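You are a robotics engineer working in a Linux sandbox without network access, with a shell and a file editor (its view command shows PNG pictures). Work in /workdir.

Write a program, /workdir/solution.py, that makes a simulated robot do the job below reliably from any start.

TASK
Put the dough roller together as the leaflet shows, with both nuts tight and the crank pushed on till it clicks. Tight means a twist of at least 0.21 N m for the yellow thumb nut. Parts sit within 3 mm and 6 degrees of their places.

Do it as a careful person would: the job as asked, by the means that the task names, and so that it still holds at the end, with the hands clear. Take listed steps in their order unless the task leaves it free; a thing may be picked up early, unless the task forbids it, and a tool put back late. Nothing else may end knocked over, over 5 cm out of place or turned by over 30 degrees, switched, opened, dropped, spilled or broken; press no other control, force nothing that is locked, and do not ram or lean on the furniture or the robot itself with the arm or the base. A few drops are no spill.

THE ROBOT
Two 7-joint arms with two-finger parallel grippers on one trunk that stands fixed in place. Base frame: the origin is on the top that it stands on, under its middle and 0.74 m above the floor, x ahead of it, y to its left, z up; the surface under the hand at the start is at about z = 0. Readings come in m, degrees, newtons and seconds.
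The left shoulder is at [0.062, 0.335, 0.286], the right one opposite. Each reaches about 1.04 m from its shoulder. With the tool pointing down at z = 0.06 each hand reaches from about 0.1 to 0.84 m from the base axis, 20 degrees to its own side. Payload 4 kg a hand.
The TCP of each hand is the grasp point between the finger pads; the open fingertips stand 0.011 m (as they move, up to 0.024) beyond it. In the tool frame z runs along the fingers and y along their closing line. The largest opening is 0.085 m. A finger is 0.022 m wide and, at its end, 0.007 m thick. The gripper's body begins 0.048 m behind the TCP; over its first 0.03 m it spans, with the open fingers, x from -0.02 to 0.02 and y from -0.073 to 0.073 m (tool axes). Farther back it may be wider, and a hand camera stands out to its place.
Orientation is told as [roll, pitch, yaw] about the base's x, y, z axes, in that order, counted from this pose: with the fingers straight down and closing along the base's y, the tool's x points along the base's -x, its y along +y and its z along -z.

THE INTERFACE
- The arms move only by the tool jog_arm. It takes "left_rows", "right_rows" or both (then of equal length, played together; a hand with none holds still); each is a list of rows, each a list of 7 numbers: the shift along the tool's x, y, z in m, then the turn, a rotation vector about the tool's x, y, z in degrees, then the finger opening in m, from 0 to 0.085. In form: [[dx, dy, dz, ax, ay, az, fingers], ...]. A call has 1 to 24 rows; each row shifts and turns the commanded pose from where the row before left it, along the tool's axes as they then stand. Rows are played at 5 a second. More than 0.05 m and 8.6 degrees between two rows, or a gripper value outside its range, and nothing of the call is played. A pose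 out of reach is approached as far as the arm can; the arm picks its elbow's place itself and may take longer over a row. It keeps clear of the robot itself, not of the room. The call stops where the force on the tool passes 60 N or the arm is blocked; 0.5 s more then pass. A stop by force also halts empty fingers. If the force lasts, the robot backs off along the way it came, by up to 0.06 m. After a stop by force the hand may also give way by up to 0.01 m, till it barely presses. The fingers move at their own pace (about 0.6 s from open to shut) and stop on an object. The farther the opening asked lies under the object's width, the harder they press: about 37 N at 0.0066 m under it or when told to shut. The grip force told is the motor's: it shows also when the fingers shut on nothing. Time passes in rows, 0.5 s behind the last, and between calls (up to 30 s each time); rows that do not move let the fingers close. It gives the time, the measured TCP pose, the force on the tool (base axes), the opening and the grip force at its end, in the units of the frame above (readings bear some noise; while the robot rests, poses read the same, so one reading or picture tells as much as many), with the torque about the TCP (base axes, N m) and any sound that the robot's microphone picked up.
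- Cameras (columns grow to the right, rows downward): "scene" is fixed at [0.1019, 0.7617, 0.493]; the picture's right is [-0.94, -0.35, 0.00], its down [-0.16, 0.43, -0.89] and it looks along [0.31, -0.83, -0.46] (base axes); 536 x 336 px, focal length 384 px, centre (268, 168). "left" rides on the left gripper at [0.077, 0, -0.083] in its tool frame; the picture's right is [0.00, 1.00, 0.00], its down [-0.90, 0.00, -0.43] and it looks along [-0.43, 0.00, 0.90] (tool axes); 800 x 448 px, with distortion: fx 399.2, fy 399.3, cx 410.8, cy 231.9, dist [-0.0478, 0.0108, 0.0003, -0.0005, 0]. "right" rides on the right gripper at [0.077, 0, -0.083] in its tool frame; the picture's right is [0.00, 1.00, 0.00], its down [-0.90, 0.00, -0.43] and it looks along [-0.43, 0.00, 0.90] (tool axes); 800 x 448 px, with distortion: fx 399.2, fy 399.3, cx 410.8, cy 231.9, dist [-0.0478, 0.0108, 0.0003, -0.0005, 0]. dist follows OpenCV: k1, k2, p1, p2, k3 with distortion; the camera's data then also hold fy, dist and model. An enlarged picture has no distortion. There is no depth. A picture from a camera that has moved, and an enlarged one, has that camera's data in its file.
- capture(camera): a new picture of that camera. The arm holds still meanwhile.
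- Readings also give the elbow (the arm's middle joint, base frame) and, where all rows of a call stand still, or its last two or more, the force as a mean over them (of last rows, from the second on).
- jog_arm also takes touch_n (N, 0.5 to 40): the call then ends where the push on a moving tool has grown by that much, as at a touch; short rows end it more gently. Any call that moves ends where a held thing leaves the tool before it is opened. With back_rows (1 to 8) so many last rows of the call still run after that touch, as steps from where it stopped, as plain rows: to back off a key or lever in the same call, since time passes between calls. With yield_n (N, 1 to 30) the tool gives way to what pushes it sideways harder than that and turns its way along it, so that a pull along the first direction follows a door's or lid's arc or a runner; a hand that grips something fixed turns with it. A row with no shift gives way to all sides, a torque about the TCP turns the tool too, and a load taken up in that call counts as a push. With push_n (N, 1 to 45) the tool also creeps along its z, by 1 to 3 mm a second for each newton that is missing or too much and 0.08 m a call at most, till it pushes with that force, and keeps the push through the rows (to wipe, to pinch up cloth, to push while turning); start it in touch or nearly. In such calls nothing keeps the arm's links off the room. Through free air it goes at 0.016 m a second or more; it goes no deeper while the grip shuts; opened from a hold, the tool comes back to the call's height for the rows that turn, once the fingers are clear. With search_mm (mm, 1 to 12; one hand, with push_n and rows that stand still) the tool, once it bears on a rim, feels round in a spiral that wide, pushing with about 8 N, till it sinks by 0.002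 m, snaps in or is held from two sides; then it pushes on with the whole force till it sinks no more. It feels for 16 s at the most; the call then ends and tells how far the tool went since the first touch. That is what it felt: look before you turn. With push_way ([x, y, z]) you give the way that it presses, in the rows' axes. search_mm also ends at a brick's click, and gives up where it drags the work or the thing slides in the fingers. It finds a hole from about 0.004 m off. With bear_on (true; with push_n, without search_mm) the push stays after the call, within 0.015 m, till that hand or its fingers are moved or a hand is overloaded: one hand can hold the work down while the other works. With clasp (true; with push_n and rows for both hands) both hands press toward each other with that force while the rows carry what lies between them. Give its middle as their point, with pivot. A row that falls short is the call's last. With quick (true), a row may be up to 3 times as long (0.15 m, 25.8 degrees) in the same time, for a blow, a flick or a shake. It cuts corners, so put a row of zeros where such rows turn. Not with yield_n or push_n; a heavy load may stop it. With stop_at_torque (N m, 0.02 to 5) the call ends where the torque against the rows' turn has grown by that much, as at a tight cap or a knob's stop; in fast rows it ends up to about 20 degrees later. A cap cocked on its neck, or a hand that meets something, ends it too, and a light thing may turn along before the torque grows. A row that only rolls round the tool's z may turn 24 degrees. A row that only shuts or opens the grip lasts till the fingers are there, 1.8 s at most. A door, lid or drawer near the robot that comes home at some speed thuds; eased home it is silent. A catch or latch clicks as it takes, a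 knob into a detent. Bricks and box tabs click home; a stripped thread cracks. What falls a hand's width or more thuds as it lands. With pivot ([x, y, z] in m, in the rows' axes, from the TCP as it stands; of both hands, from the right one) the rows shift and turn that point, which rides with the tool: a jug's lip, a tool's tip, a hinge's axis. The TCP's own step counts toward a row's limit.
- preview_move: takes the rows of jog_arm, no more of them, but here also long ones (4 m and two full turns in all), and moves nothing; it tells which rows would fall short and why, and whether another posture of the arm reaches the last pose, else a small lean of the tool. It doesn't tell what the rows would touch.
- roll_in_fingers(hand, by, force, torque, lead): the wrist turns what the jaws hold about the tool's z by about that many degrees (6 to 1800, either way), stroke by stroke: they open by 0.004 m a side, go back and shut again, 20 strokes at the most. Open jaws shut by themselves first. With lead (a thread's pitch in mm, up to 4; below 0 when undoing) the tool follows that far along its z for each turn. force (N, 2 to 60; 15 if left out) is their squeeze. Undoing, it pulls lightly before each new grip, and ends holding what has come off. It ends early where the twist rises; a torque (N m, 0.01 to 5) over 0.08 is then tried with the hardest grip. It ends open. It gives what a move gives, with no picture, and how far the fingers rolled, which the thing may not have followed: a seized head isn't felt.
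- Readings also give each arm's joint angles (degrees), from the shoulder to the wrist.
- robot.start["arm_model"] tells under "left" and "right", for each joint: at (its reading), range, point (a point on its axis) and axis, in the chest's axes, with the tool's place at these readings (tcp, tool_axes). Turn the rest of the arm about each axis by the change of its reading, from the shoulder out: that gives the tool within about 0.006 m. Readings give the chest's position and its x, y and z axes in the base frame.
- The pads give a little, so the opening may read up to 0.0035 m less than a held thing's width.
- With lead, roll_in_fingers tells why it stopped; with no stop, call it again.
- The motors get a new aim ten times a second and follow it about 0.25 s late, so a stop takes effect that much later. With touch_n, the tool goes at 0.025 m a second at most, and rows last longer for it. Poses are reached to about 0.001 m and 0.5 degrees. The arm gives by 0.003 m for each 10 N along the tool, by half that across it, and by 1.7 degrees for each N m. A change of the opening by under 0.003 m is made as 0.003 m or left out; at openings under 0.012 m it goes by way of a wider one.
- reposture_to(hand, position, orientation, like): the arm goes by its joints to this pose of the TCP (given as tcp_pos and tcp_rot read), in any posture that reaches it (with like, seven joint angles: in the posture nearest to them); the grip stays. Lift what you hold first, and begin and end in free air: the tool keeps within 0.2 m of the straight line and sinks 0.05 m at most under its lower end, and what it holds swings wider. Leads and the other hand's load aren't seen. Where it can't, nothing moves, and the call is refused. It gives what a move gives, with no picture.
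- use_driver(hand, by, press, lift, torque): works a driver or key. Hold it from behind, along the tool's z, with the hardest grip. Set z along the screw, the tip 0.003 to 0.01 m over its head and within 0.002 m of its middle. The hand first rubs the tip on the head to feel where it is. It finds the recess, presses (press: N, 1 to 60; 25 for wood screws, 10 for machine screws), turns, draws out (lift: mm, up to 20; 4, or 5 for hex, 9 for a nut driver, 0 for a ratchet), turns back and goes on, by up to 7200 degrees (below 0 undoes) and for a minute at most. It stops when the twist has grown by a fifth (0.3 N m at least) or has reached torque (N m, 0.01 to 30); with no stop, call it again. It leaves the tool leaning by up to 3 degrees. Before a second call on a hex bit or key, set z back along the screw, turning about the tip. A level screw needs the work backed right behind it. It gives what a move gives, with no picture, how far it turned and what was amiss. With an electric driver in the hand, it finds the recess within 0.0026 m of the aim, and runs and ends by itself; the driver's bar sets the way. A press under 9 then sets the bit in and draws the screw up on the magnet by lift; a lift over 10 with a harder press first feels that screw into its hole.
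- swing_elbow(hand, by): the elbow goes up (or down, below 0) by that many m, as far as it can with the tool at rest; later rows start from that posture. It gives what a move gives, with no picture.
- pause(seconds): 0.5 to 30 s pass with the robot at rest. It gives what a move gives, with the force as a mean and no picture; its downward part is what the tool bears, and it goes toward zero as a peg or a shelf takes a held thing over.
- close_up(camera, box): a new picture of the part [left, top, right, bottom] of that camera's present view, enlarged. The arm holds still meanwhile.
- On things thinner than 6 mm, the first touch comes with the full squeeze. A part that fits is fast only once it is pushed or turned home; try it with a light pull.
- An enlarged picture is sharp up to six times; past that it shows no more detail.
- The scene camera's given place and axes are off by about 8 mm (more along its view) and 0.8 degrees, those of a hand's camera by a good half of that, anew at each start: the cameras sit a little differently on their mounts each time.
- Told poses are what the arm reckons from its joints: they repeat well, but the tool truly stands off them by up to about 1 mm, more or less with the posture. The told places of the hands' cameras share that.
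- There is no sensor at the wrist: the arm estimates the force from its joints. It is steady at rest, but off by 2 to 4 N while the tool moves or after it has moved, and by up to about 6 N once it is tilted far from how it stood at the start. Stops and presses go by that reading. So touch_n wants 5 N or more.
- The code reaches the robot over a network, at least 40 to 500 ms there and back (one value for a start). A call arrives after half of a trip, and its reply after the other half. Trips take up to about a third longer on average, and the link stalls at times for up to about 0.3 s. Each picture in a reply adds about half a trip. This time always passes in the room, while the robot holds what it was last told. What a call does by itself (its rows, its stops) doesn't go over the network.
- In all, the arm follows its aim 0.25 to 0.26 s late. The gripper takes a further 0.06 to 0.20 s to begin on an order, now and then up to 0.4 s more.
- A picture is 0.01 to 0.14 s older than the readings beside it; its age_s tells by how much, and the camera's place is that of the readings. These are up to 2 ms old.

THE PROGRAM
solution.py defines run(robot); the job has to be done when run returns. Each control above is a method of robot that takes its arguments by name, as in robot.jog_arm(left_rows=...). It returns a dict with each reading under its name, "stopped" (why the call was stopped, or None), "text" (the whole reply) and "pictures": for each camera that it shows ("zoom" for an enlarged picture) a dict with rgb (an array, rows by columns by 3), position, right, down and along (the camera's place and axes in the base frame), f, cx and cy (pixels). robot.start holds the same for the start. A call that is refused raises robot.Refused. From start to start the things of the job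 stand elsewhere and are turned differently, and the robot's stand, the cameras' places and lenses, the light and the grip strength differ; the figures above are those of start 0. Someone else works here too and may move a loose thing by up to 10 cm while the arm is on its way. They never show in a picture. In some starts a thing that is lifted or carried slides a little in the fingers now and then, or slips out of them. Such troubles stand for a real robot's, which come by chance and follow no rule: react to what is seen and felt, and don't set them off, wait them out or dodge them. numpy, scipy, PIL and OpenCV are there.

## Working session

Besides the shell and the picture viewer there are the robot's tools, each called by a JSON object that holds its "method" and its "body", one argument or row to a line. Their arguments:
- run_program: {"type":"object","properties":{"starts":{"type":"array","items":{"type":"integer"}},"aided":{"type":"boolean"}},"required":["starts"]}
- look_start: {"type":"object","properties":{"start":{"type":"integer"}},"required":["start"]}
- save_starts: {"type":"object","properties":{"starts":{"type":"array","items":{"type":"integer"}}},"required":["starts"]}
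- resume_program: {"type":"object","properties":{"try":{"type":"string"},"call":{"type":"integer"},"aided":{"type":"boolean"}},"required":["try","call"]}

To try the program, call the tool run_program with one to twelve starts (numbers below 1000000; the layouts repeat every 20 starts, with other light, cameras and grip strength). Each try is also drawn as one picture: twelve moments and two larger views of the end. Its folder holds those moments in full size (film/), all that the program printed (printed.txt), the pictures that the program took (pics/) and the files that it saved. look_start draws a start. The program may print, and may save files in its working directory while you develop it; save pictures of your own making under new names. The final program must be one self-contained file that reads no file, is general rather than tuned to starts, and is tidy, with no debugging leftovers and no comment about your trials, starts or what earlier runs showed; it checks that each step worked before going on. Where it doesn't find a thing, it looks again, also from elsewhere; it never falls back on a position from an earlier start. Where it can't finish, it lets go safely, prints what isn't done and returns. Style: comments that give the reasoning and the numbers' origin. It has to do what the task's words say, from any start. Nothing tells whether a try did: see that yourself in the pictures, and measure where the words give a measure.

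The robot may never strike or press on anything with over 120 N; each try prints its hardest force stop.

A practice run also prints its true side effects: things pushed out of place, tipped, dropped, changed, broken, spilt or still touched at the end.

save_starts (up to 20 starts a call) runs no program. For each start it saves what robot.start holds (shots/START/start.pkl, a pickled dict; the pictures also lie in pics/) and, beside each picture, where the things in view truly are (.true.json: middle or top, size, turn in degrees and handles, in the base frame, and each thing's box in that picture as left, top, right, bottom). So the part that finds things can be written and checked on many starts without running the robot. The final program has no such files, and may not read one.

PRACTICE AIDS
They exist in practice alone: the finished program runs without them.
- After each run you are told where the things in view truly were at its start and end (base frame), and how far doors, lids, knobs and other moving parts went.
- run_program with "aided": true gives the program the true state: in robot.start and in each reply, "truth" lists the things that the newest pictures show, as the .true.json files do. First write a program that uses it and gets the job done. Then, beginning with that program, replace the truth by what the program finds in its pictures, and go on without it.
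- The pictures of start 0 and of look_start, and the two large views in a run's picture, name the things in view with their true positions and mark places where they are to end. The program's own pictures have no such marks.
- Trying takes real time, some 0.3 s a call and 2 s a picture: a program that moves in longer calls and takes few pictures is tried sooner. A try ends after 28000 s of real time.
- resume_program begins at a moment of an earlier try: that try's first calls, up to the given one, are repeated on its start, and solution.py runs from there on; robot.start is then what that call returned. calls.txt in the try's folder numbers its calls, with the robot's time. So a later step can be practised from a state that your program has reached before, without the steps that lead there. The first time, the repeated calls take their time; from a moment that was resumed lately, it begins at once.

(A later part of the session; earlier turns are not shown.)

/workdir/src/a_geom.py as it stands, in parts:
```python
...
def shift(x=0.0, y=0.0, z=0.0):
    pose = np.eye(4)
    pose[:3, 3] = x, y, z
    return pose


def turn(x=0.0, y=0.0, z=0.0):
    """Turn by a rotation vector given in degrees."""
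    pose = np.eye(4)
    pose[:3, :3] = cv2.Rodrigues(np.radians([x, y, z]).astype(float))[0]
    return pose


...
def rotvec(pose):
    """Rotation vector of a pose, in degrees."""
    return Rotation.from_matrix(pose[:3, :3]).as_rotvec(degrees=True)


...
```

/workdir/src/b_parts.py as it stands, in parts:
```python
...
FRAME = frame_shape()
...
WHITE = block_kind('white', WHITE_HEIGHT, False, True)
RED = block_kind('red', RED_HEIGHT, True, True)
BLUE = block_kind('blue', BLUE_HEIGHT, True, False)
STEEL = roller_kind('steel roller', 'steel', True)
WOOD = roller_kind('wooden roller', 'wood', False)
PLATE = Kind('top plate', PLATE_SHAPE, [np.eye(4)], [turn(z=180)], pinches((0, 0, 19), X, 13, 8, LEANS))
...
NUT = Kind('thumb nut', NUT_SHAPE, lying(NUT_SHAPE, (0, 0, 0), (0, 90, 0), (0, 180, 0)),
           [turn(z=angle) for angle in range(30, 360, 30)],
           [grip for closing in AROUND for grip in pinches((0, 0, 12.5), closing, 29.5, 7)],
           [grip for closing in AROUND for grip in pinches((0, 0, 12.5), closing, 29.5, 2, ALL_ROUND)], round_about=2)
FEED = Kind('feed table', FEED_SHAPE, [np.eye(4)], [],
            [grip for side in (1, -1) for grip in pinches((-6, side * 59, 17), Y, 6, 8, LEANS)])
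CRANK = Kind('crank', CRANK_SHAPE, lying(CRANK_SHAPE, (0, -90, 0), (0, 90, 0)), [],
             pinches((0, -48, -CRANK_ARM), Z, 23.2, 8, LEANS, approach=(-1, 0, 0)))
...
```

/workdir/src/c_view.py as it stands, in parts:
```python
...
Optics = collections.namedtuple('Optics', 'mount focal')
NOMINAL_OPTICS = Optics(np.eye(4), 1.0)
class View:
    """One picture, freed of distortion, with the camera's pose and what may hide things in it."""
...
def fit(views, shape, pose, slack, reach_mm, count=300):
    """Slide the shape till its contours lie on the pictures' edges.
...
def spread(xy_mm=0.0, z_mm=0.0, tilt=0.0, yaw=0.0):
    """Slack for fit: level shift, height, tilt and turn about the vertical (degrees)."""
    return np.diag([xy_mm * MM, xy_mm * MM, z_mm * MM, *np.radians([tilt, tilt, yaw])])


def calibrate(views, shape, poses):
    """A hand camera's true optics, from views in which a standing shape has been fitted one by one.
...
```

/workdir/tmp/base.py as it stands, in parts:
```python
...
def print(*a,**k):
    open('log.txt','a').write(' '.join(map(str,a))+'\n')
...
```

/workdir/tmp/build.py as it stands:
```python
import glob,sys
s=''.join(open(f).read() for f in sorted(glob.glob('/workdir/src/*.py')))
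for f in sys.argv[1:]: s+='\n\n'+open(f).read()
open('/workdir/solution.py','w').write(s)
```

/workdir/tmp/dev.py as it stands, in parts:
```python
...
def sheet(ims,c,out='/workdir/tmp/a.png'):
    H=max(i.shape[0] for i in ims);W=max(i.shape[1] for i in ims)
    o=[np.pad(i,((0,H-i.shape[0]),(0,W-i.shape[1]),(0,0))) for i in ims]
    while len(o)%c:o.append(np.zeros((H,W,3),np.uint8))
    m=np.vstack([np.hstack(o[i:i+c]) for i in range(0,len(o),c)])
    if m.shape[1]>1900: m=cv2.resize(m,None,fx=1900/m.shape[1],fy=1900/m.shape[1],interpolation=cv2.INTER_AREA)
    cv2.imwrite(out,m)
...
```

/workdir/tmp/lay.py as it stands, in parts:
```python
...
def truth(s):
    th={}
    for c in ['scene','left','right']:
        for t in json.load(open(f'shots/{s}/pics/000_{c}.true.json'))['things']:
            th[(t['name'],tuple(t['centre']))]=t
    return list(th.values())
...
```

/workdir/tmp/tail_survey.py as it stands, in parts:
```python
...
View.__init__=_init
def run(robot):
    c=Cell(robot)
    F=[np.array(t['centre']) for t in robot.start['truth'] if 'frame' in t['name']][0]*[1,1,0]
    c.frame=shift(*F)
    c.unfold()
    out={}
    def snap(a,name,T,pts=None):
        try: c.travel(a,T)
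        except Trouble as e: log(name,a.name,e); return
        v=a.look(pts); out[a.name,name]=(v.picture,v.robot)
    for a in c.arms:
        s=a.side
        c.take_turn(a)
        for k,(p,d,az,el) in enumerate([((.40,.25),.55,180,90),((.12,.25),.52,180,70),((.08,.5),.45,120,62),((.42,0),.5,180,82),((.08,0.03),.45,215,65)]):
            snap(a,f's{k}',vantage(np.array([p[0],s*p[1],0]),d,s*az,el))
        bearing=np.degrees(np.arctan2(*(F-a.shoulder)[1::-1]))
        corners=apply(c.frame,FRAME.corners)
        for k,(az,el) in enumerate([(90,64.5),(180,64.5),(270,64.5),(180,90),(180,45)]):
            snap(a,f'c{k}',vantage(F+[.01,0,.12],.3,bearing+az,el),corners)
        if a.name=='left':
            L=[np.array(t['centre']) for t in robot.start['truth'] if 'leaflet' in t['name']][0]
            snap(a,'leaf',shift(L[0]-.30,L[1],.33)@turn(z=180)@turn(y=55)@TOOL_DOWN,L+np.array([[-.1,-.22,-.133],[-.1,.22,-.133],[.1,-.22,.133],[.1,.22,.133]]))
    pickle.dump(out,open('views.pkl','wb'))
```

View /workdir/tmp/a.png

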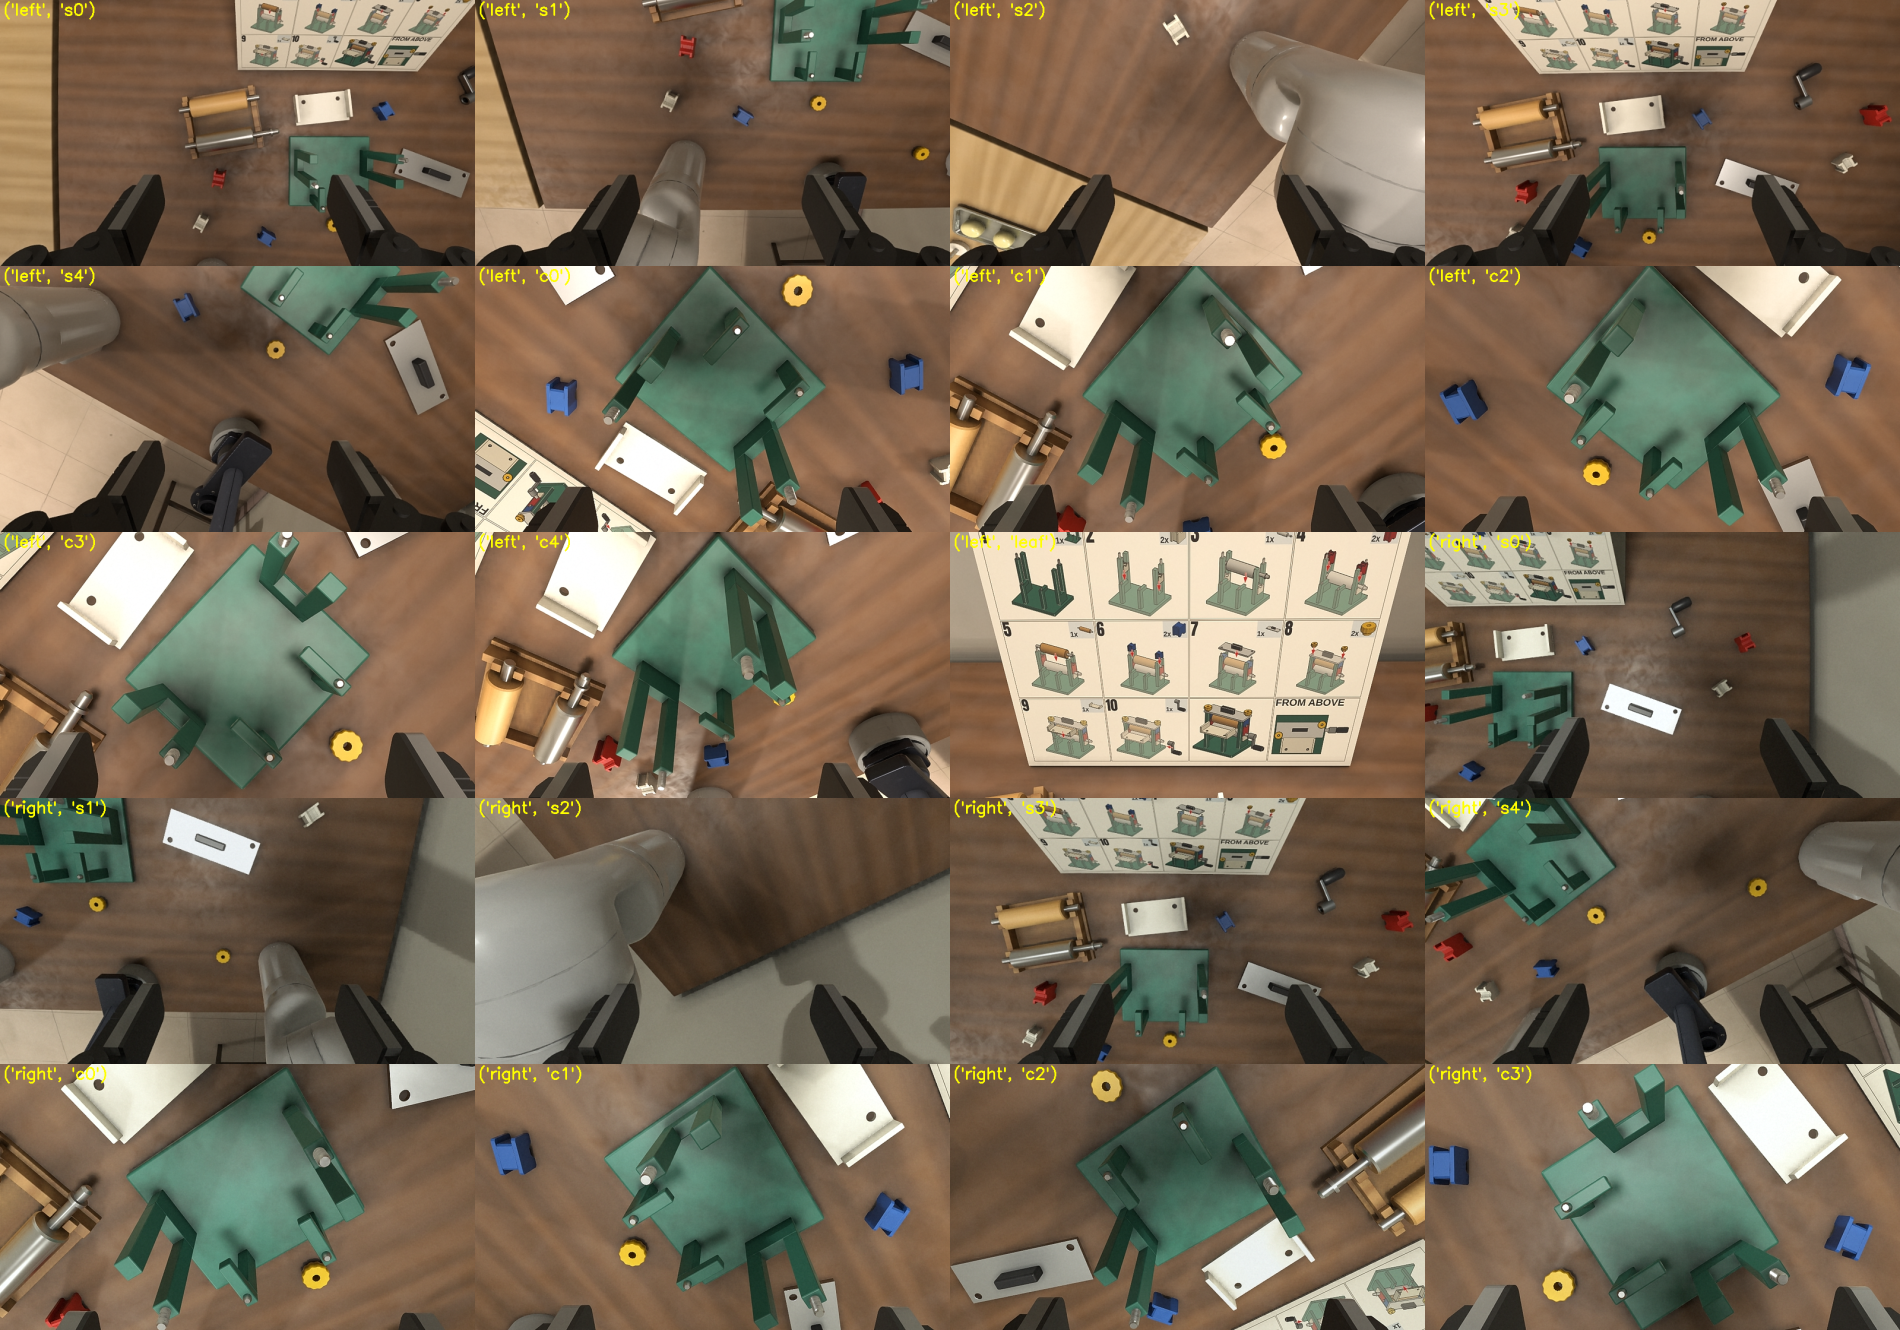

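```bash
cd /workdir && python3 - <<'E'
s=open('tmp/tail_survey.py').read()
s=s.replace("def run(robot):\n","""class Spy:
    def __init__(s,r): s._r=r; s.seen={}
    def __getattr__(s,n):
        f=getattr(s._r,n)
        if not callable(f) or n=='Refused': return f
        def g(**k):
            r=f(**k)
            for t in r.get('truth',[]): s.seen[t['name'],tuple(t['centre'])]=t
            return r
        return g
def run(robot):
    robot=Spy(robot)
""").replace("(180,45)]","(180,52)]").replace("    pickle.dump(out,","    pickle.dump(list(robot.seen.values()),open('truth.pkl','wb'))\n    pickle.dump(out,").replace("turn(y=55)","turn(y=47)")
open('tmp/tail_survey.py','w').write(s)
E
python3 tmp/build.py tmp/tail_survey.py
```

```text
(no output)
```

{"method": "run_program", "body": {
  "starts": [41,23,25,27,30,31,34,37,36,39],
  "aided": true
}}

```text
start 41: the program ran to its end; ended at 160 s after 65 calls; force stops 0; side effects: none; picture: runs/010_start41/film.png
truly, at the start (base frame, m): white bearing block middle [0.069, 0.148, 0.013], turned 88.0 degrees; white bearing block middle [0.273, -0.437, 0.013], turned -46.0 degrees; red bearing block middle [0.084, 0.215, 0.021], turned -107.0 degrees; red bearing block middle [0.441, -0.478, 0.021], turned -37.0 degrees; blue bearing block middle [0.228, 0.09, 0.015], turned -125.0 degrees; blue bearing block middle [0.252, -0.342, 0.015], turned -51.0 degrees; steel roller middle [0.323, 0.127, 0.034], turned 6.0 degrees; wooden roller middle [0.401, 0.15, 0.034], turned 6.0 degrees; top plate middle [0.418, -0.329, 0.015], turned -6.0 degrees; feed table middle [0.133, -0.113, 0.013], turned -131.0 degrees; crank middle [0.544, -0.492, 0.012], turned -3.0 degrees; yellow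 thumb nut middle [0.463, -0.155, 0.009], turned -12.0 degrees; dough roller frame middle [0.315, -0.14, 0.084], turned -90.0 degrees; leaflet middle [0.624, -0.125, 0.133], turned -90.0 degrees; roller rest middle [0.361, 0.146, 0.018], turned -84.0 degrees
truly, at the end (base frame, m): white bearing block middle [0.069, 0.148, 0.013], turned 88.0 degrees; white bearing block middle [0.273, -0.437, 0.013], turned -46.0 degrees; red bearing block middle [0.084, 0.215, 0.021], turned -107.0 degrees; red bearing block middle [0.441, -0.478, 0.021], turned -37.0 degrees; blue bearing block middle [0.228, 0.09, 0.015], turned -125.0 degrees; blue bearing block middle [0.252, -0.342, 0.015], turned -51.0 degrees; steel roller middle [0.323, 0.127, 0.034], turned 6.0 degrees; wooden roller middle [0.401, 0.15, 0.034], turned 6.0 degrees; top plate middle [0.418, -0.329, 0.015], turned -6.0 degrees; feed table middle [0.133, -0.113, 0.013], turned -131.0 degrees; crank middle [0.544, -0.492, 0.012], turned -3.0 degrees; yellow thumb nut middle [0.135, -0.486, 0.009], turned 31.0 degrees; yellow thumb nut middle [0.463, -0.155, 0.009], turned -12.0 degrees; dough roller frame middle [0.315, -0.14, 0.084], turned -90.0 degrees; leaflet middle [0.624, -0.125, 0.133], turned -90.0 degrees; roller rest middle [0.361, 0.146, 0.018], turned -84.0 degrees

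start 23: the program ran to its end; ended at 166 s after 66 calls; force stops 0; side effects: none; picture: runs/010_start23/film.png
truly, at the start (base frame, m): white bearing block middle [0.121, 0.106, 0.013], turned 128.0 degrees; white bearing block middle [0.091, -0.053, 0.013], turned -40.0 degrees; red bearing block middle [0.047, 0.12, 0.021], turned -46.0 degrees; red bearing block middle [0.064, -0.119, 0.021], turned -24.0 degrees; blue bearing block middle [0.168, 0.31, 0.015], turned 25.0 degrees; blue bearing block middle [0.191, -0.046, 0.015], turned 174.0 degrees; steel roller middle [0.27, 0.396, 0.034], turned -24.0 degrees; wooden roller middle [0.349, 0.377, 0.034], turned -24.0 degrees; top plate middle [0.26, -0.349, 0.015], turned 7.0 degrees; feed table middle [0.397, -0.082, 0.013], turned -91.0 degrees; crank middle [0.513, -0.188, 0.012], turned -16.0 degrees; yellow thumb nut middle [0.254, -0.133, 0.009], turned 13.0 degrees; yellow thumb nut middle [0.286, -0.035, 0.009], turned -128.0 degrees; leaflet middle [0.559, 0.147, 0.133], turned -90.0 degrees; dough roller frame middle [0.265, 0.11, 0.084], turned -90.0 degrees; roller rest middle [0.313, 0.393, 0.018], turned -114.0 degrees
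truly, at the end (base frame, m): white bearing block middle [0.121, 0.106, 0.013], turned 128.0 degrees; white bearing block middle [0.091, -0.053, 0.013], turned -40.0 degrees; red bearing block middle [0.047, 0.12, 0.021], turned -46.0 degrees; red bearing block middle [0.064, -0.119, 0.021], turned -24.0 degrees; blue bearing block middle [0.168, 0.31, 0.015], turned 25.0 degrees; blue bearing block middle [0.191, -0.046, 0.015], turned 174.0 degrees; steel roller middle [0.27, 0.396, 0.034], turned -24.0 degrees; wooden roller middle [0.349, 0.377, 0.034], turned -24.0 degrees; top plate middle [0.26, -0.349, 0.015], turned 7.0 degrees; feed table middle [0.397, -0.082, 0.013], turned -91.0 degrees; crank middle [0.513, -0.188, 0.012], turned -16.0 degrees; yellow thumb nut middle [0.254, -0.133, 0.009], turned 13.0 degrees; yellow thumb nut middle [0.286, -0.035, 0.009], turned -128.0 degrees; dough roller frame middle [0.265, 0.11, 0.084], turned -90.0 degrees; leaflet middle [0.559, 0.147, 0.133], turned -90.0 degrees; roller rest middle [0.313, 0.393, 0.018], turned -114.0 degrees

start 25: the program ran to its end; ended at 175 s after 68 calls; force stops 0; side effects: none; picture: runs/010_start25/film.png
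truly, at the start (base frame, m): white bearing block middle [0.195, 0.19, 0.013], turned 43.0 degrees; white bearing block middle [0.136, -0.178, 0.013], turned 166.0 degrees; red bearing block middle [0.443, 0.104, 0.021], turned -101.0 degrees; red bearing block middle [0.202, -0.103, 0.021], turned -18.0 degrees; blue bearing block middle [0.233, 0.241, 0.015], turned -76.0 degrees; blue bearing block middle [0.111, -0.059, 0.015], turned -46.0 degrees; steel roller middle [0.342, 0.255, 0.034], turned 19.0 degrees; wooden roller middle [0.414, 0.294, 0.034], turned 19.0 degrees; top plate middle [0.321, -0.214, 0.015], turned 92.0 degrees; feed table middle [0.441, -0.164, 0.013], turned -98.0 degrees; crank middle [0.551, -0.246, 0.012], turned -23.0 degrees; yellow thumb nut middle [0.246, -0.334, 0.009], turned 103.0 degrees; yellow thumb nut middle [0.24, -0.407, 0.009], turned 65.0 degrees; leaflet middle [0.637, 0.109, 0.133], turned -92.0 degrees; dough roller frame middle [0.315, 0.01, 0.084], turned -90.0 degrees; roller rest middle [0.376, 0.282, 0.018], turned -72.0 degrees
truly, at the end (base frame, m): white bearing block middle [0.195, 0.19, 0.013], turned 43.0 degrees; white bearing block middle [0.136, -0.178, 0.013], turned 166.0 degrees; red bearing block middle [0.443, 0.104, 0.021], turned -101.0 degrees; red bearing block middle [0.202, -0.103, 0.021], turned -18.0 degrees; blue bearing block middle [0.233, 0.241, 0.015], turned -76.0 degrees; blue bearing block middle [0.111, -0.059, 0.015], turned -46.0 degrees; steel roller middle [0.342, 0.255, 0.034], turned 19.0 degrees; wooden roller middle [0.414, 0.294, 0.034], turned 19.0 degrees; top plate middle [0.321, -0.214, 0.015], turned 92.0 degrees; feed table middle [0.441, -0.164, 0.013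], turned -98.0 degrees; crank middle [0.551, -0.246, 0.012], turned -23.0 degrees; yellow thumb nut middle [0.246, -0.334, 0.009], turned 103.0 degrees; yellow thumb nut middle [0.24, -0.407, 0.009], turned 65.0 degrees; dough roller frame middle [0.315, 0.01, 0.084], turned -90.0 degrees; leaflet middle [0.637, 0.109, 0.133], turned -92.0 degrees; roller rest middle [0.376, 0.282, 0.018], turned -72.0 degrees

start 27: the program ran to its end; ended at 179 s after 65 calls; force stops 0; side effects: none; picture: runs/010_start27/film.png
truly, at the start (base frame, m): white bearing block middle [0.381, 0.163, 0.013], turned 21.0 degrees; white bearing block middle [0.134, 0.09, 0.013], turned 21.0 degrees; red bearing block middle [0.444, 0.295, 0.021], turned 96.0 degrees; red bearing block middle [0.063, 0.103, 0.021], turned 117.0 degrees; blue bearing block middle [0.063, 0.228, 0.015], turned -173.0 degrees; blue bearing block middle [0.122, -0.027, 0.015], turned -107.0 degrees; steel roller middle [0.257, 0.346, 0.034], turned -21.0 degrees; wooden roller middle [0.337, 0.331, 0.034], turned -21.0 degrees; top plate middle [0.278, -0.203, 0.015], turned 83.0 degrees; feed table middle [0.241, -0.055, 0.013], turned 178.0 degrees; crank middle [0.425, -0.248, 0.012], turned -17.0 degrees; yellow thumb nut middle [-0.009, -0.214, 0.009], turned -163.0 degrees; yellow thumb nut middle [0.138, -0.226, 0.009], turned 79.0 degrees; roller rest middle [0.3, 0.346, 0.018], turned -111.0 degrees; leaflet middle [0.597, 0.058, 0.133], turned -92.0 degrees; dough roller frame middle [0.265, 0.11, 0.084], turned -90.0 degrees
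truly, at the end (base frame, m): white bearing block middle [0.381, 0.163, 0.013], turned 21.0 degrees; white bearing block middle [0.134, 0.09, 0.013], turned 21.0 degrees; red bearing block middle [0.444, 0.295, 0.021], turned 96.0 degrees; red bearing block middle [0.063, 0.103, 0.021], turned 117.0 degrees; blue bearing block middle [0.063, 0.228, 0.015], turned -173.0 degrees; blue bearing block middle [0.122, -0.027, 0.015], turned -107.0 degrees; steel roller middle [0.257, 0.346, 0.034], turned -21.0 degrees; wooden roller middle [0.337, 0.331, 0.034], turned -21.0 degrees; top plate middle [0.278, -0.203, 0.015], turned 83.0 degrees; feed table middle [0.241, -0.055, 0.013], turned 178.0 degrees; crank middle [0.425, -0.248, 0.012], turned -17.0 degrees; yellow thumb nut middle [-0.009, -0.214, 0.009], turned -163.0 degrees; yellow thumb nut middle [0.138, -0.226, 0.009], turned 79.0 degrees; dough roller frame middle [0.265, 0.11, 0.084], turned -90.0 degrees; leaflet middle [0.597, 0.058, 0.133], turned -92.0 degrees; roller rest middle [0.3, 0.346, 0.018], turned -111.0 degrees

start 30: the program crashed; ended at 20 s after 4 calls; force stops 0; side effects: none; picture: runs/010_start30/film.png
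truly, at the start (base frame, m): white bearing block middle [0.301, 0.325, 0.013], turned -163.0 degrees; white bearing block middle [0.452, 0.164, 0.013], turned -41.0 degrees; red bearing block middle [0.18, 0.398, 0.021], turned -21.0 degrees; red bearing block middle [0.288, -0.17, 0.021], turned -37.0 degrees; blue bearing block middle [0.208, 0.336, 0.015], turned 91.0 degrees; blue bearing block middle [0.526, -0.161, 0.015], turned 23.0 degrees; steel roller middle [0.404, 0.431, 0.034], turned -7.0 degrees; wooden roller middle [0.485, 0.437, 0.034], turned -7.0 degrees; top plate middle [0.269, -0.029, 0.015], turned 12.0 degrees; feed table middle [0.441, -0.066, 0.013], turned -79.0 degrees; crank middle [0.376, -0.223, 0.012], turned -4.0 degrees; yellow thumb nut middle [0.147, -0.178, 0.009], turned 121.0 degrees; yellow thumb nut middle [0.426, -0.335, 0.009], turned -63.0 degrees; roller rest middle [0.445, 0.442, 0.018], turned -97.0 degrees; leaflet middle [0.62, 0.106, 0.133], turned -85.0 degrees; dough roller frame middle [0.315, 0.16, 0.084], turned -90.0 degrees
truly, at the end (base frame, m): white bearing block middle [0.301, 0.325, 0.013], turned -163.0 degrees; white bearing block middle [0.452, 0.164, 0.013], turned -41.0 degrees; red bearing block middle [0.18, 0.398, 0.021], turned -21.0 degrees; red bearing block middle [0.288, -0.17, 0.021], turned -37.0 degrees; blue bearing block middle [0.208, 0.336, 0.015], turned 91.0 degrees; steel roller middle [0.404, 0.431, 0.034], turned -7.0 degrees; wooden roller middle [0.485, 0.437, 0.034], turned -7.0 degrees; top plate middle [0.269, -0.029, 0.015], turned 12.0 degrees; feed table middle [0.441, -0.066, 0.013], turned -79.0 degrees; crank middle [0.376, -0.223, 0.012], turned -4.0 degrees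; yellow thumb nut middle [0.147, -0.178, 0.009], turned 121.0 degrees; yellow thumb nut middle [0.426, -0.335, 0.009], turned -63.0 degrees; roller rest middle [0.445, 0.442, 0.018], turned -97.0 degrees
Traceback (most recent call last):
  File "solution.py", line 937, in run
    c.unfold()
    ~~~~~~~~^^
  File "solution.py", line 913, in unfold
    arm.swing(arm.park)
    ~~~~~~~~~^^^^^^^^^^
  File "solution.py", line 766, in swing
    raise Trouble(f"the {self.name} arm stopped on its way: {reply['stopped']}")
<run_path>.Trouble: the right arm stopped on its way: None

start 31: the program ran to its end; ended at 166 s after 68 calls; force stops 0; side effects: none; picture: runs/010_start31/film.png
truly, at the start (base frame, m): white bearing block middle [0.08, 0.226, 0.013], turned 62.0 degrees; white bearing block middle [0.447, -0.004, 0.013], turned -111.0 degrees; red bearing block middle [0.244, 0.189, 0.021], turned 158.0 degrees; red bearing block middle [0.181, -0.289, 0.021], turned 166.0 degrees; blue bearing block middle [0.089, 0.047, 0.015], turned 64.0 degrees; blue bearing block middle [0.04, -0.195, 0.015], turned -164.0 degrees; steel roller middle [0.325, 0.196, 0.034], turned 2.0 degrees; wooden roller middle [0.404, 0.213, 0.034], turned 2.0 degrees; top plate middle [0.317, -0.358, 0.015], turned -93.0 degrees; feed table middle [0.426, -0.204, 0.013], turned -88.0 degrees; crank middle [0.464, -0.454, 0.012], turned -36.0 degrees; yellow thumb nut middle [0.394, -0.304, 0.009], turned -88.0 degrees; leaflet middle [0.591, -0.095, 0.133], turned -90.0 degrees; roller rest middle [0.364, 0.212, 0.018], turned -88.0 degrees; dough roller frame middle [0.265, -0.09, 0.084], turned -90.0 degrees
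truly, at the end (base frame, m): white bearing block middle [0.08, 0.226, 0.013], turned 62.0 degrees; red bearing block middle [0.244, 0.189, 0.021], turned 158.0 degrees; red bearing block middle [0.181, -0.289, 0.021], turned 166.0 degrees; blue bearing block middle [0.089, 0.047, 0.015], turned 64.0 degrees; blue bearing block middle [0.04, -0.195, 0.015], turned -164.0 degrees; wooden roller middle [0.404, 0.213, 0.034], turned 2.0 degrees; top plate middle [0.317, -0.358, 0.015], turned -93.0 degrees; feed table middle [0.426, -0.204, 0.013], turned -88.0 degrees; crank middle [0.464, -0.454, 0.012], turned -36.0 degrees; yellow thumb nut middle [0.101, -0.544, 0.009], turned -50.0 degrees; yellow thumb nut middle [0.394, -0.304, 0.009], turned -88.0 degrees; dough roller frame middle [0.265, -0.09, 0.084], turned -90.0 degrees; leaflet middle [0.591, -0.095, 0.133], turned -90.0 degrees; roller rest middle [0.364, 0.212, 0.018], turned -88.0 degrees

start 34: the program ran to its end; ended at 170 s after 68 calls; force stops 0; side effects: none; picture: runs/010_start34/film.png
truly, at the start (base frame, m): white bearing block middle [0.548, 0.146, 0.013], turned -112.0 degrees; white bearing block middle [0.471, -0.058, 0.013], turned 50.0 degrees; red bearing block middle [0.196, 0.007, 0.021], turned 143.0 degrees; red bearing block middle [0.354, -0.219, 0.021], turned 126.0 degrees; blue bearing block middle [0.084, 0.072, 0.015], turned 132.0 degrees; blue bearing block middle [0.22, -0.187, 0.015], turned -19.0 degrees; steel roller middle [0.273, 0.223, 0.034], turned 23.0 degrees; top plate middle [0.028, -0.163, 0.015], turned 104.0 degrees; feed table middle [0.46, -0.219, 0.013], turned -72.0 degrees; crank middle [0.478, -0.395, 0.012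], turned -21.0 degrees; yellow thumb nut middle [0.288, -0.309, 0.009], turned -47.0 degrees; yellow thumb nut middle [0.337, -0.44, 0.009], turned 15.0 degrees; leaflet middle [0.628, -0.103, 0.133], turned -89.0 degrees; dough roller frame middle [0.315, -0.04, 0.084], turned -90.0 degrees; roller rest middle [0.304, 0.252, 0.018], turned -67.0 degrees
truly, at the end (base frame, m): white bearing block middle [0.471, -0.058, 0.013], turned 50.0 degrees; red bearing block middle [0.196, 0.007, 0.021], turned 143.0 degrees; red bearing block middle [0.354, -0.219, 0.021], turned 126.0 degrees; blue bearing block middle [0.084, 0.072, 0.015], turned 132.0 degrees; blue bearing block middle [0.22, -0.187, 0.015], turned -19.0 degrees; steel roller middle [0.273, 0.223, 0.034], turned 23.0 degrees; top plate middle [0.028, -0.163, 0.015], turned 104.0 degrees; feed table middle [0.46, -0.219, 0.013], turned -72.0 degrees; crank middle [0.478, -0.395, 0.012], turned -21.0 degrees; yellow thumb nut middle [0.288, -0.309, 0.009], turned -47.0 degrees; yellow thumb nut middle [0.337, -0.44, 0.009], turned 15.0 degrees; dough roller frame middle [0.315, -0.04, 0.084], turned -90.0 degrees; leaflet middle [0.628, -0.103, 0.133], turned -89.0 degrees; roller rest middle [0.304, 0.252, 0.018], turned -67.0 degrees

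start 37: the program ran to its end; ended at 171 s after 66 calls; force stops 0; side effects: none; picture: runs/010_start37/film.png
truly, at the start (base frame, m): white bearing block middle [0.357, -0.073, 0.013], turned -34.0 degrees; red bearing block middle [0.025, 0.455, 0.021], turned 29.0 degrees; red bearing block middle [0.121, 0.098, 0.021], turned -24.0 degrees; blue bearing block middle [0.023, 0.163, 0.015], turned -19.0 degrees; blue bearing block middle [0.115, 0.022, 0.015], turned 164.0 degrees; steel roller middle [0.273, 0.35, 0.034], turned -26.0 degrees; wooden roller middle [0.352, 0.328, 0.034], turned -26.0 degrees; top plate middle [0.165, -0.166, 0.015], turned 158.0 degrees; feed table middle [0.423, 0.129, 0.013], turned 100.0 degrees; crank middle [0.385, -0.245, 0.012], turned -8.0 degrees; yellow thumb nut middle [0.31, -0.178, 0.009], turned -87.0 degrees; yellow thumb nut middle [0.239, -0.3, 0.009], turned 53.0 degrees; leaflet middle [0.59, 0.109, 0.133], turned -89.0 degrees; dough roller frame middle [0.265, 0.11, 0.084], turned -90.0 degrees; roller rest middle [0.316, 0.346, 0.018], turned -116.0 degrees
truly, at the end (base frame, m): white bearing block middle [0.357, -0.073, 0.013], turned -34.0 degrees; white bearing block middle [0.123, 0.229, 0.013], turned -28.0 degrees; red bearing block middle [0.025, 0.455, 0.021], turned 29.0 degrees; red bearing block middle [0.121, 0.098, 0.021], turned -24.0 degrees; blue bearing block middle [0.023, 0.163, 0.015], turned -19.0 degrees; blue bearing block middle [0.115, 0.022, 0.015], turned 164.0 degrees; steel roller middle [0.273, 0.35, 0.034], turned -26.0 degrees; wooden roller middle [0.352, 0.328, 0.034], turned -26.0 degrees; top plate middle [0.165, -0.166, 0.015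], turned 158.0 degrees; feed table middle [0.423, 0.129, 0.013], turned 100.0 degrees; crank middle [0.385, -0.245, 0.012], turned -8.0 degrees; yellow thumb nut middle [0.31, -0.178, 0.009], turned -87.0 degrees; yellow thumb nut middle [0.239, -0.3, 0.009], turned 53.0 degrees; dough roller frame middle [0.265, 0.11, 0.084], turned -90.0 degrees; leaflet middle [0.59, 0.109, 0.133], turned -89.0 degrees; roller rest middle [0.316, 0.346, 0.018], turned -116.0 degrees

start 36: the program ran to its end; ended at 163 s after 65 calls; force stops 0; side effects: none; picture: runs/010_start36/film.png
truly, at the start (base frame, m): white bearing block middle [0.483, 0.065, 0.013], turned 6.0 degrees; white bearing block middle [0.234, -0.106, 0.013], turned -157.0 degrees; red bearing block middle [0.19, 0.238, 0.021], turned -137.0 degrees; red bearing block middle [0.15, 0.129, 0.021], turned -41.0 degrees; blue bearing block middle [0.291, 0.514, 0.015], turned -47.0 degrees; blue bearing block middle [0.458, -0.367, 0.015], turned 84.0 degrees; steel roller middle [0.369, 0.375, 0.034], turned -1.0 degrees; wooden roller middle [0.449, 0.389, 0.034], turned -1.0 degrees; top plate middle [0.417, -0.107, 0.015], turned -169.0 degrees; feed table middle [0.245, -0.324, 0.013], turned 10.0 degrees; crank middle [0.4, -0.238, 0.012], turned -34.0 degrees; yellow thumb nut middle [0.137, -0.144, 0.009], turned 56.0 degrees; yellow thumb nut middle [0.406, -0.016, 0.009], turned -17.0 degrees; roller rest middle [0.409, 0.389, 0.018], turned -91.0 degrees; leaflet middle [0.639, 0.119, 0.133], turned -93.0 degrees; dough roller frame middle [0.315, 0.11, 0.084], turned -90.0 degrees
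truly, at the end (base frame, m): white bearing block middle [0.483, 0.065, 0.013], turned 6.0 degrees; white bearing block middle [0.234, -0.106, 0.013], turned -157.0 degrees; red bearing block middle [0.19, 0.238, 0.021], turned -137.0 degrees; red bearing block middle [0.15, 0.129, 0.021], turned -41.0 degrees; blue bearing block middle [0.291, 0.514, 0.015], turned -47.0 degrees; steel roller middle [0.369, 0.375, 0.034], turned -1.0 degrees; wooden roller middle [0.449, 0.389, 0.034], turned -1.0 degrees; top plate middle [0.417, -0.107, 0.015], turned -169.0 degrees; feed table middle [0.245, -0.324, 0.013], turned 10.0 degrees; crank middle [0.4, -0.238, 0.012], turned -34.0 degrees; yellow thumb nut middle [0.137, -0.144, 0.009], turned 56.0 degrees; yellow thumb nut middle [0.406, -0.016, 0.009], turned -17.0 degrees; dough roller frame middle [0.315, 0.11, 0.084], turned -90.0 degrees; leaflet middle [0.639, 0.119, 0.133], turned -93.0 degrees; roller rest middle [0.409, 0.389, 0.018], turned -91.0 degrees

start 39: the program ran to its end; ended at 163 s after 68 calls; force stops 0; side effects: none; picture: runs/010_start39/film.png
truly, at the start (base frame, m): white bearing block middle [0.232, 0.204, 0.013], turned 104.0 degrees; white bearing block middle [0.482, 0.212, 0.013], turned 172.0 degrees; red bearing block middle [0.142, 0.227, 0.021], turned -175.0 degrees; red bearing block middle [0.379, -0.269, 0.021], turned 169.0 degrees; blue bearing block middle [0.234, 0.266, 0.015], turned 8.0 degrees; blue bearing block middle [0.173, -0.005, 0.015], turned 102.0 degrees; steel roller middle [0.377, 0.361, 0.034], turned -22.0 degrees; wooden roller middle [0.457, 0.344, 0.034], turned -22.0 degrees; top plate middle [0.228, -0.196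, 0.015], turned -11.0 degrees; feed table middle [0.413, -0.155, 0.013], turned -107.0 degrees; crank middle [0.597, -0.214, 0.012], turned 35.0 degrees; yellow thumb nut middle [0.284, -0.078, 0.009], turned 111.0 degrees; yellow thumb nut middle [0.595, -0.335, 0.009], turned -13.0 degrees; dough roller frame middle [0.315, 0.06, 0.084], turned -90.0 degrees; leaflet middle [0.645, 0.063, 0.133], turned -90.0 degrees; roller rest middle [0.42, 0.36, 0.018], turned -112.0 degrees
truly, at the end (base frame, m): white bearing block middle [0.232, 0.204, 0.013], turned 104.0 degrees; white bearing block middle [0.482, 0.212, 0.013], turned 172.0 degrees; red bearing block middle [0.142, 0.227, 0.021], turned -175.0 degrees; red bearing block middle [0.379, -0.269, 0.021], turned 169.0 degrees; blue bearing block middle [0.234, 0.266, 0.015], turned 8.0 degrees; blue bearing block middle [0.173, -0.005, 0.015], turned 102.0 degrees; steel roller middle [0.377, 0.361, 0.034], turned -22.0 degrees; wooden roller middle [0.457, 0.344, 0.034], turned -22.0 degrees; top plate middle [0.228, -0.196, 0.015], turned -11.0 degrees; feed table middle [0.413, -0.155, 0.013], turned -107.0 degrees; crank middle [0.597, -0.214, 0.012], turned 35.0 degrees; yellow thumb nut middle [0.284, -0.078, 0.009], turned 111.0 degrees; yellow thumb nut middle [0.595, -0.335, 0.009], turned -13.0 degrees; dough roller frame middle [0.315, 0.06, 0.084], turned -90.0 degrees; leaflet middle [0.645, 0.063, 0.133], turned -90.0 degrees; roller rest middle [0.42, 0.36, 0.018], turned -112.0 degrees
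```

```bash
cd /workdir; cat runs/010_start30/calls.txt | cut -c1-400; ls runs/010_start30; cat runs/010_start*/log.txt; python3 - <<'E'
import sys;sys.path.insert(0,'tmp')
from dev import *
ims=[]
for f in sorted(glob.glob('runs/010_*/views.pkl')):
    V=pickle.load(open(f,'rb'))
    if ('left','leaf') in V: ims.append(V['left','leaf'][0]['rgb'][:,90:710,::-1])
sheet(ims,3)
E
```

```text
1 1.6 s jog_arm
2 2.8 s jog_arm
3 12.8 s reposture_to
4 19.5 s reposture_to
calls.txt
film
film.png
pics
printed.txt
solution.py
c4 right the right hand cannot reach there
c4 right the right hand cannot reach there
c4 right the right hand cannot reach there
c4 right the right hand cannot reach there
c4 left the left hand cannot reach there
```

View /workdir/tmp/a.png

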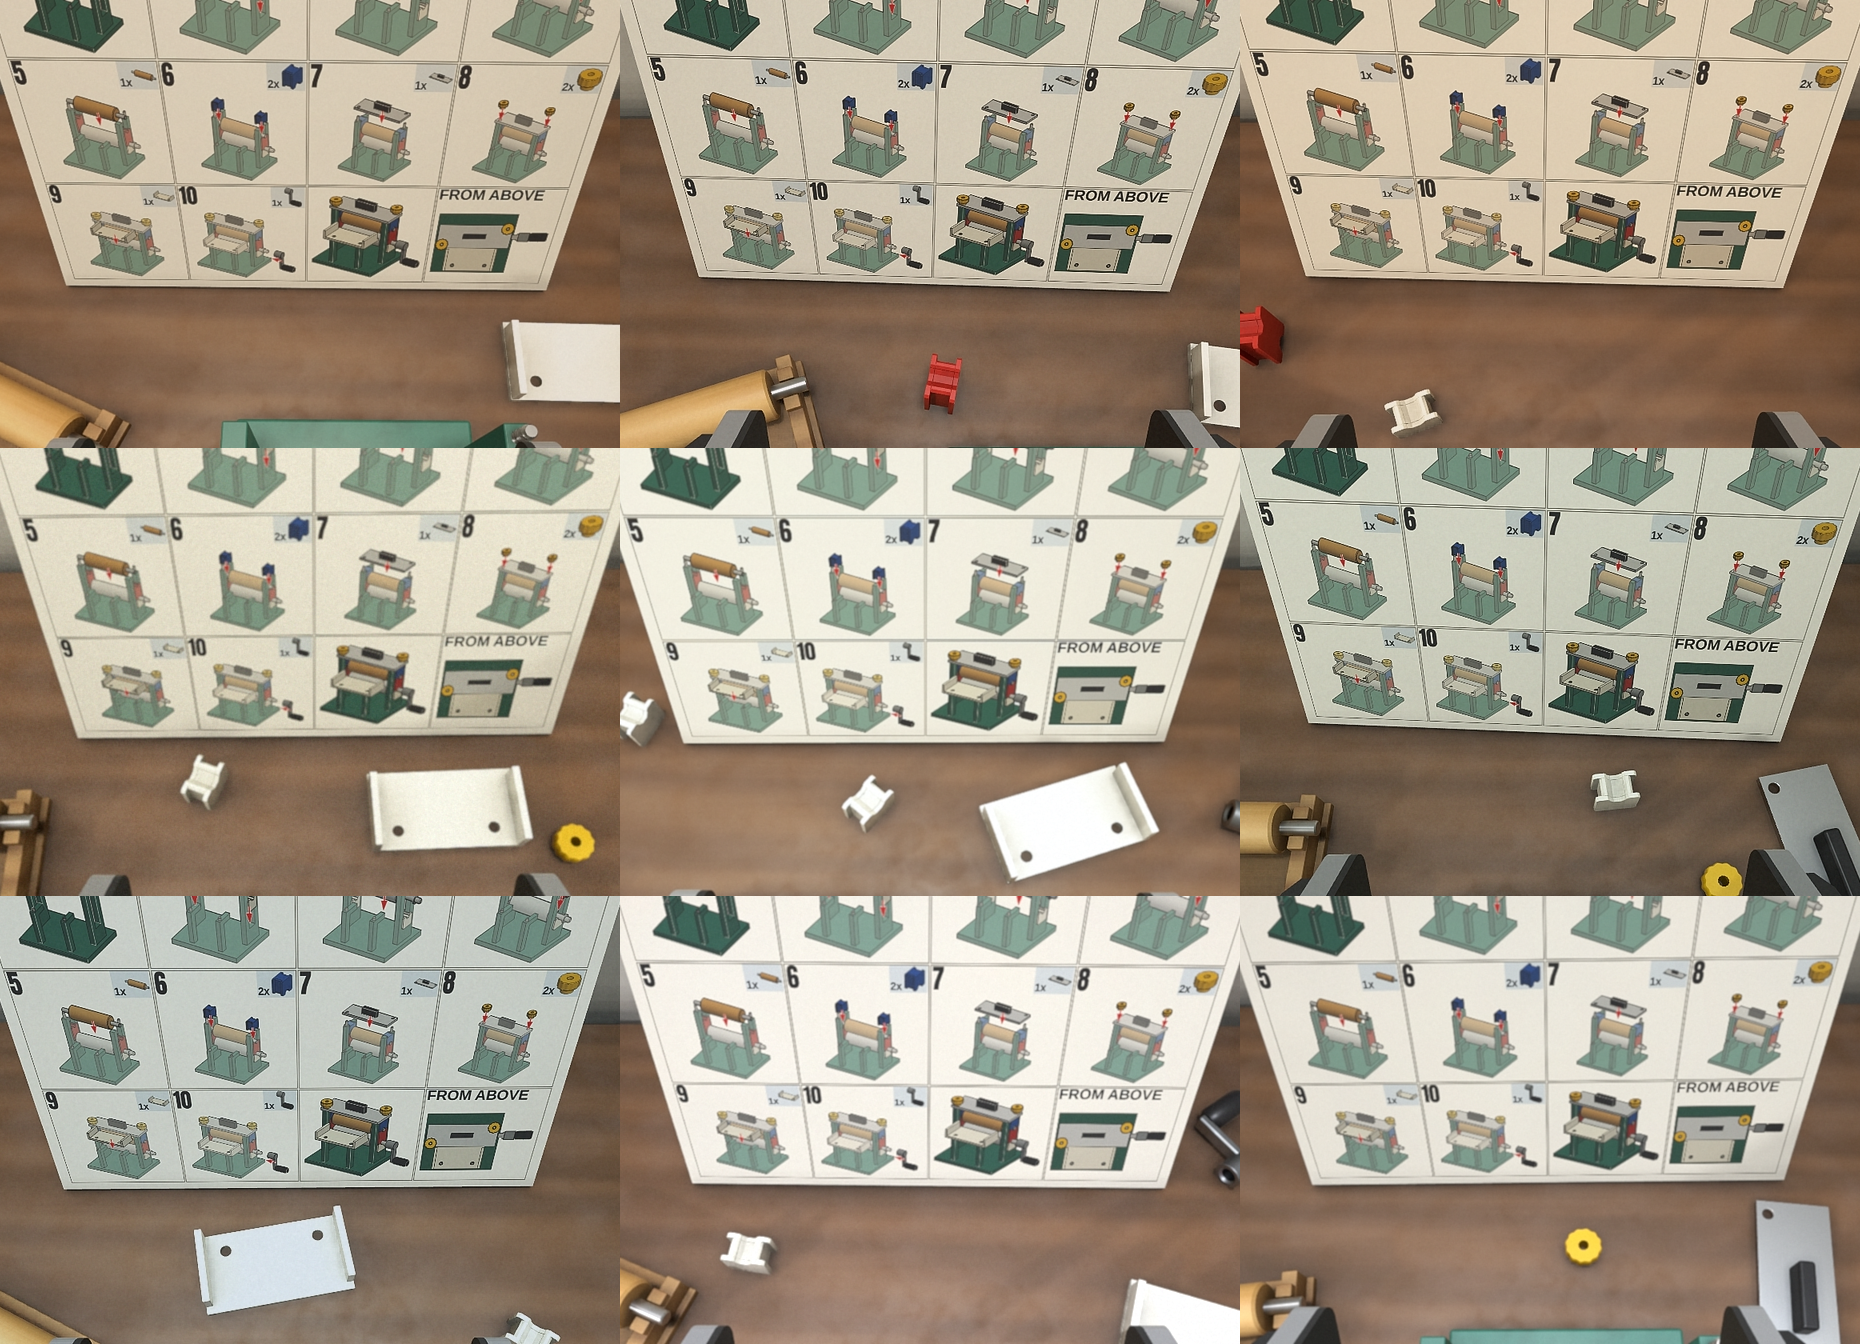

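```bash
cd /workdir && cat > tmp/data.py <<'E'
from dev import *
import time
KIND={'white bearing block':WHITE,'red bearing block':RED,'blue bearing block':BLUE,'steel roller':STEEL,'wooden roller':WOOD,'top plate':PLATE,'feed table':FEED,'crank':CRANK,'yellow thumb nut':NUT}
def truepose(t):
    k=KIND[t['name']];c=np.array(t['centre'])
    R=turn(z=t['yaw']+(0 if k in(STEEL,WOOD,CRANK) else 90))@k.rests[0]
    T=shift(*(c-R[:3,:3]@k.shape.middle));T[:3,:3]=R[:3,:3]
    T[2,3]=.0335 if k in(STEEL,WOOD) else k.rests[0][2,3]
    return T
def load(d):
    V=pickle.load(open(d+'/views.pkl','rb'));tr=pickle.load(open(d+'/truth.pkl','rb'))
    O=pickle.load(open(d+'/optics.pkl','rb')) if os.path.exists(d+'/optics.pkl') else None
    views={}
    for k,(p,r) in V.items():
        v=View(p,Optics(*O[k[0]]) if O else NOMINAL_OPTICS);v.robot=r;views[k]=v
    return views,tr
DIRS=[os.path.dirname(f) for f in sorted(glob.glob('runs/010_*/views.pkl'))]
if __name__=='__main__':
  for d in DIRS:
    if os.path.exists(d+'/optics.pkl'):os.remove(d+'/optics.pkl')
    views,tr=load(d);F=[np.array(t['centre']) for t in tr if 'frame' in t['name']][0]*[1,1,0];O={}
    for h in('left','right'):
        t0=time.time()
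        V=[v for k,v in views.items() if k[0]==h and k[1][0]=='c']
        P=[fit([v],FRAME,shift(*F),spread(10,8,1,1),16) for v in V]
        o,pl,res=calibrate(V,FRAME,[p for p,q in P]);O[h]=tuple(o)
        print(d[-2:],h,'q',np.round([q for p,q in P],2),'mount',(o.mount[:3,3]*1000).round(1),rotvec(o.mount).round(2),round(o.focal,4),'place',((pl[:3,3]-F)*1000).round(1),rotvec(pl).round(2),res.round(1),round(time.time()-t0,1))
    pickle.dump(O,open(d+'/optics.pkl','wb'))
E
python3 tmp/data.py
```

```text
23 left q [0.78 0.79 0.78 0.8  0.76] mount [-0.1 -2.   1.9] [-0.3   0.08 -0.34] 1.0028 place [-0.2 -0.3  0.7] [-0.01  0.09 -0.01] [0.2 0.3 0.3 0.6 0.9] 0.4
23 right q [0.78 0.78 0.78 0.8 ] mount [-2.8 -0.7 -7.6] [-0.04 -0.17 -0.18] 1.0022 place [ 0.4 -1.4  0.3] [-0.13 -0.02  0.16] [0.4 0.4 0.4 0.6] 0.6
25 left q [0.8  0.82 0.81 0.83 0.8 ] mount [-5.9  2.5 -8. ] [-0.21 -0.32  0.06] 1.0028 place [-0.2  0.8  0.4] [0.07 0.08 0.01] [0.1 0.1 0.1 0.5 0.7] 0.4
25 right q [0.79 0.82 0.81 0.81 0.77] mount [0.5 4.  0.5] [ 0.09 -0.26 -0.12] 1.0029 place [-0.1 -0.9  0.6] [-0.12  0.11  0.1 ] [0.2 0.3 0.2 0.4 0.9] 0.5
27 left q [0.76 0.78 0.78 0.81 0.75] mount [-3.1  2.  -2.3] [-0.58  0.13  0.34] 1.0034 place [-0.7  0.   0.7] [0.04 0.06 0.07] [0.1 0.3 0.1 0.7 0.9] 0.5
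27 right q [0.76 0.77 0.73 0.78] mount [ 4.8 -0.4  6.6] [-0.11  0.44 -0.13] 1.0048 place [-0.5  0.3  0.7] [ 0.05 -0.01  0.22] [0.4 0.1 0.3 0.6] 0.3
31 left q [0.66 0.71 0.71 0.68 0.71] mount [-2.6 -1.3 -8.2] [-0.62 -0.1   0.23] 1.0024 place [0.6 0.1 0.6] [ 0.07 -0.04 -0.06] [0.2 0.2 0.4 0.7 0.8] 0.4
31 right q [0.79 0.79 0.76 0.78 0.77] mount [-4.6 -2.8  6.5] [-0.27 -0.17  0.14] 1.0043 place [0.8 0.2 0.9] [0.02 0.   0.02] [0.5 0.2 0.3 0.8 0.9] 0.4
34 left q [0.75 0.79 0.75 0.75 0.75] mount [-0.2 -1.7  1.1] [ 0.12  0.36 -0.23] 1.0023 place [-0.5  0.8  0.7] [-0.01  0.06 -0.19] [0.2 0.3 0.5 0.7 0.9] 0.5
34 right q [0.83 0.82 0.81 0.82 0.82] mount [3.8 2.5 3.2] [ 0.21 -0.51 -0.03] 1.0049 place [ 0.9 -0.3  1.1] [-0.04 -0.02 -0.03] [0.2 0.3 0.2 0.9 0.8] 0.5
36 left q [0.79 0.8  0.81 0.8  0.85] mount [-1.8  3.9 -9.1] [-0.37 -0.    0.67] 1.0026 place [-0.5  1.1  0.6] [0.11 0.03 0.06] [0.2 0.2 0.2 0.6 0.7] 0.4
36 right q [0.71 0.73 0.69 0.74] mount [-0.1  2.6 -2.5] [-0.02  0.68 -0.27] 1.0037 place [-0.3 -0.1  0.6] [0.01 0.   0.02] [0.3 0.6 0.2 0.7] 0.6
37 left q [0.82 0.84 0.81 0.82 0.76] mount [  5.4  -4.5 -10. ] [-0.33  0.33  0.12] 1.0022 place [-0.3 -0.4  0.6] [-0.03  0.08 -0.09] [0.4 0.3 0.3 0.8 0.8] 0.5
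37 right q [0.8  0.8  0.81 0.82] mount [-7.6  3.3 -2.4] [-0.04  0.08  0.17] 1.0035 place [ 0.5 -0.9  0.6] [-0.07  0.02  0.19] [0.5 0.3 0.4 0.7] 0.6
39 left q [0.72 0.76 0.72 0.72 0.71] mount [-0.4 -0.3 -5.4] [ 0.17  0.02 -0.11] 1.0015 place [0.3 0.3 0.6] [ 0.04 -0.01 -0.03] [0.3 0.2 0.2 0.7 0.7] 0.5
39 right q [0.78 0.78 0.74 0.75 0.74] mount [ 0.9 -6.5 -7.9] [ 0.07 -0.01 -0.02] 1.0014 place [ 0.2 -0.7  0.5] [-0.09  0.03  0.05] [0.2 0.1 0.2 0.6 0.5] 0.4
41 left q [0.66 0.73 0.72 0.75] mount [ 5.2  3.1 -6.9] [-0.08 -0.3   0.25] 1.0019 place [-0.3 -0.5  0.3] [-0.06  0.02  0.05] [0.1 0.2 0.3 0.6] 0.4
41 right q [0.84 0.82 0.83 0.83 0.84] mount [-7.3 -1.8 -5. ] [0.19 0.14 0.2 ] 1.0029 place [-0.4  0.1  0.9] [-0.04 -0.02  0.15] [0.2 0.3 0.3 0.9 0.7] 0.4
```

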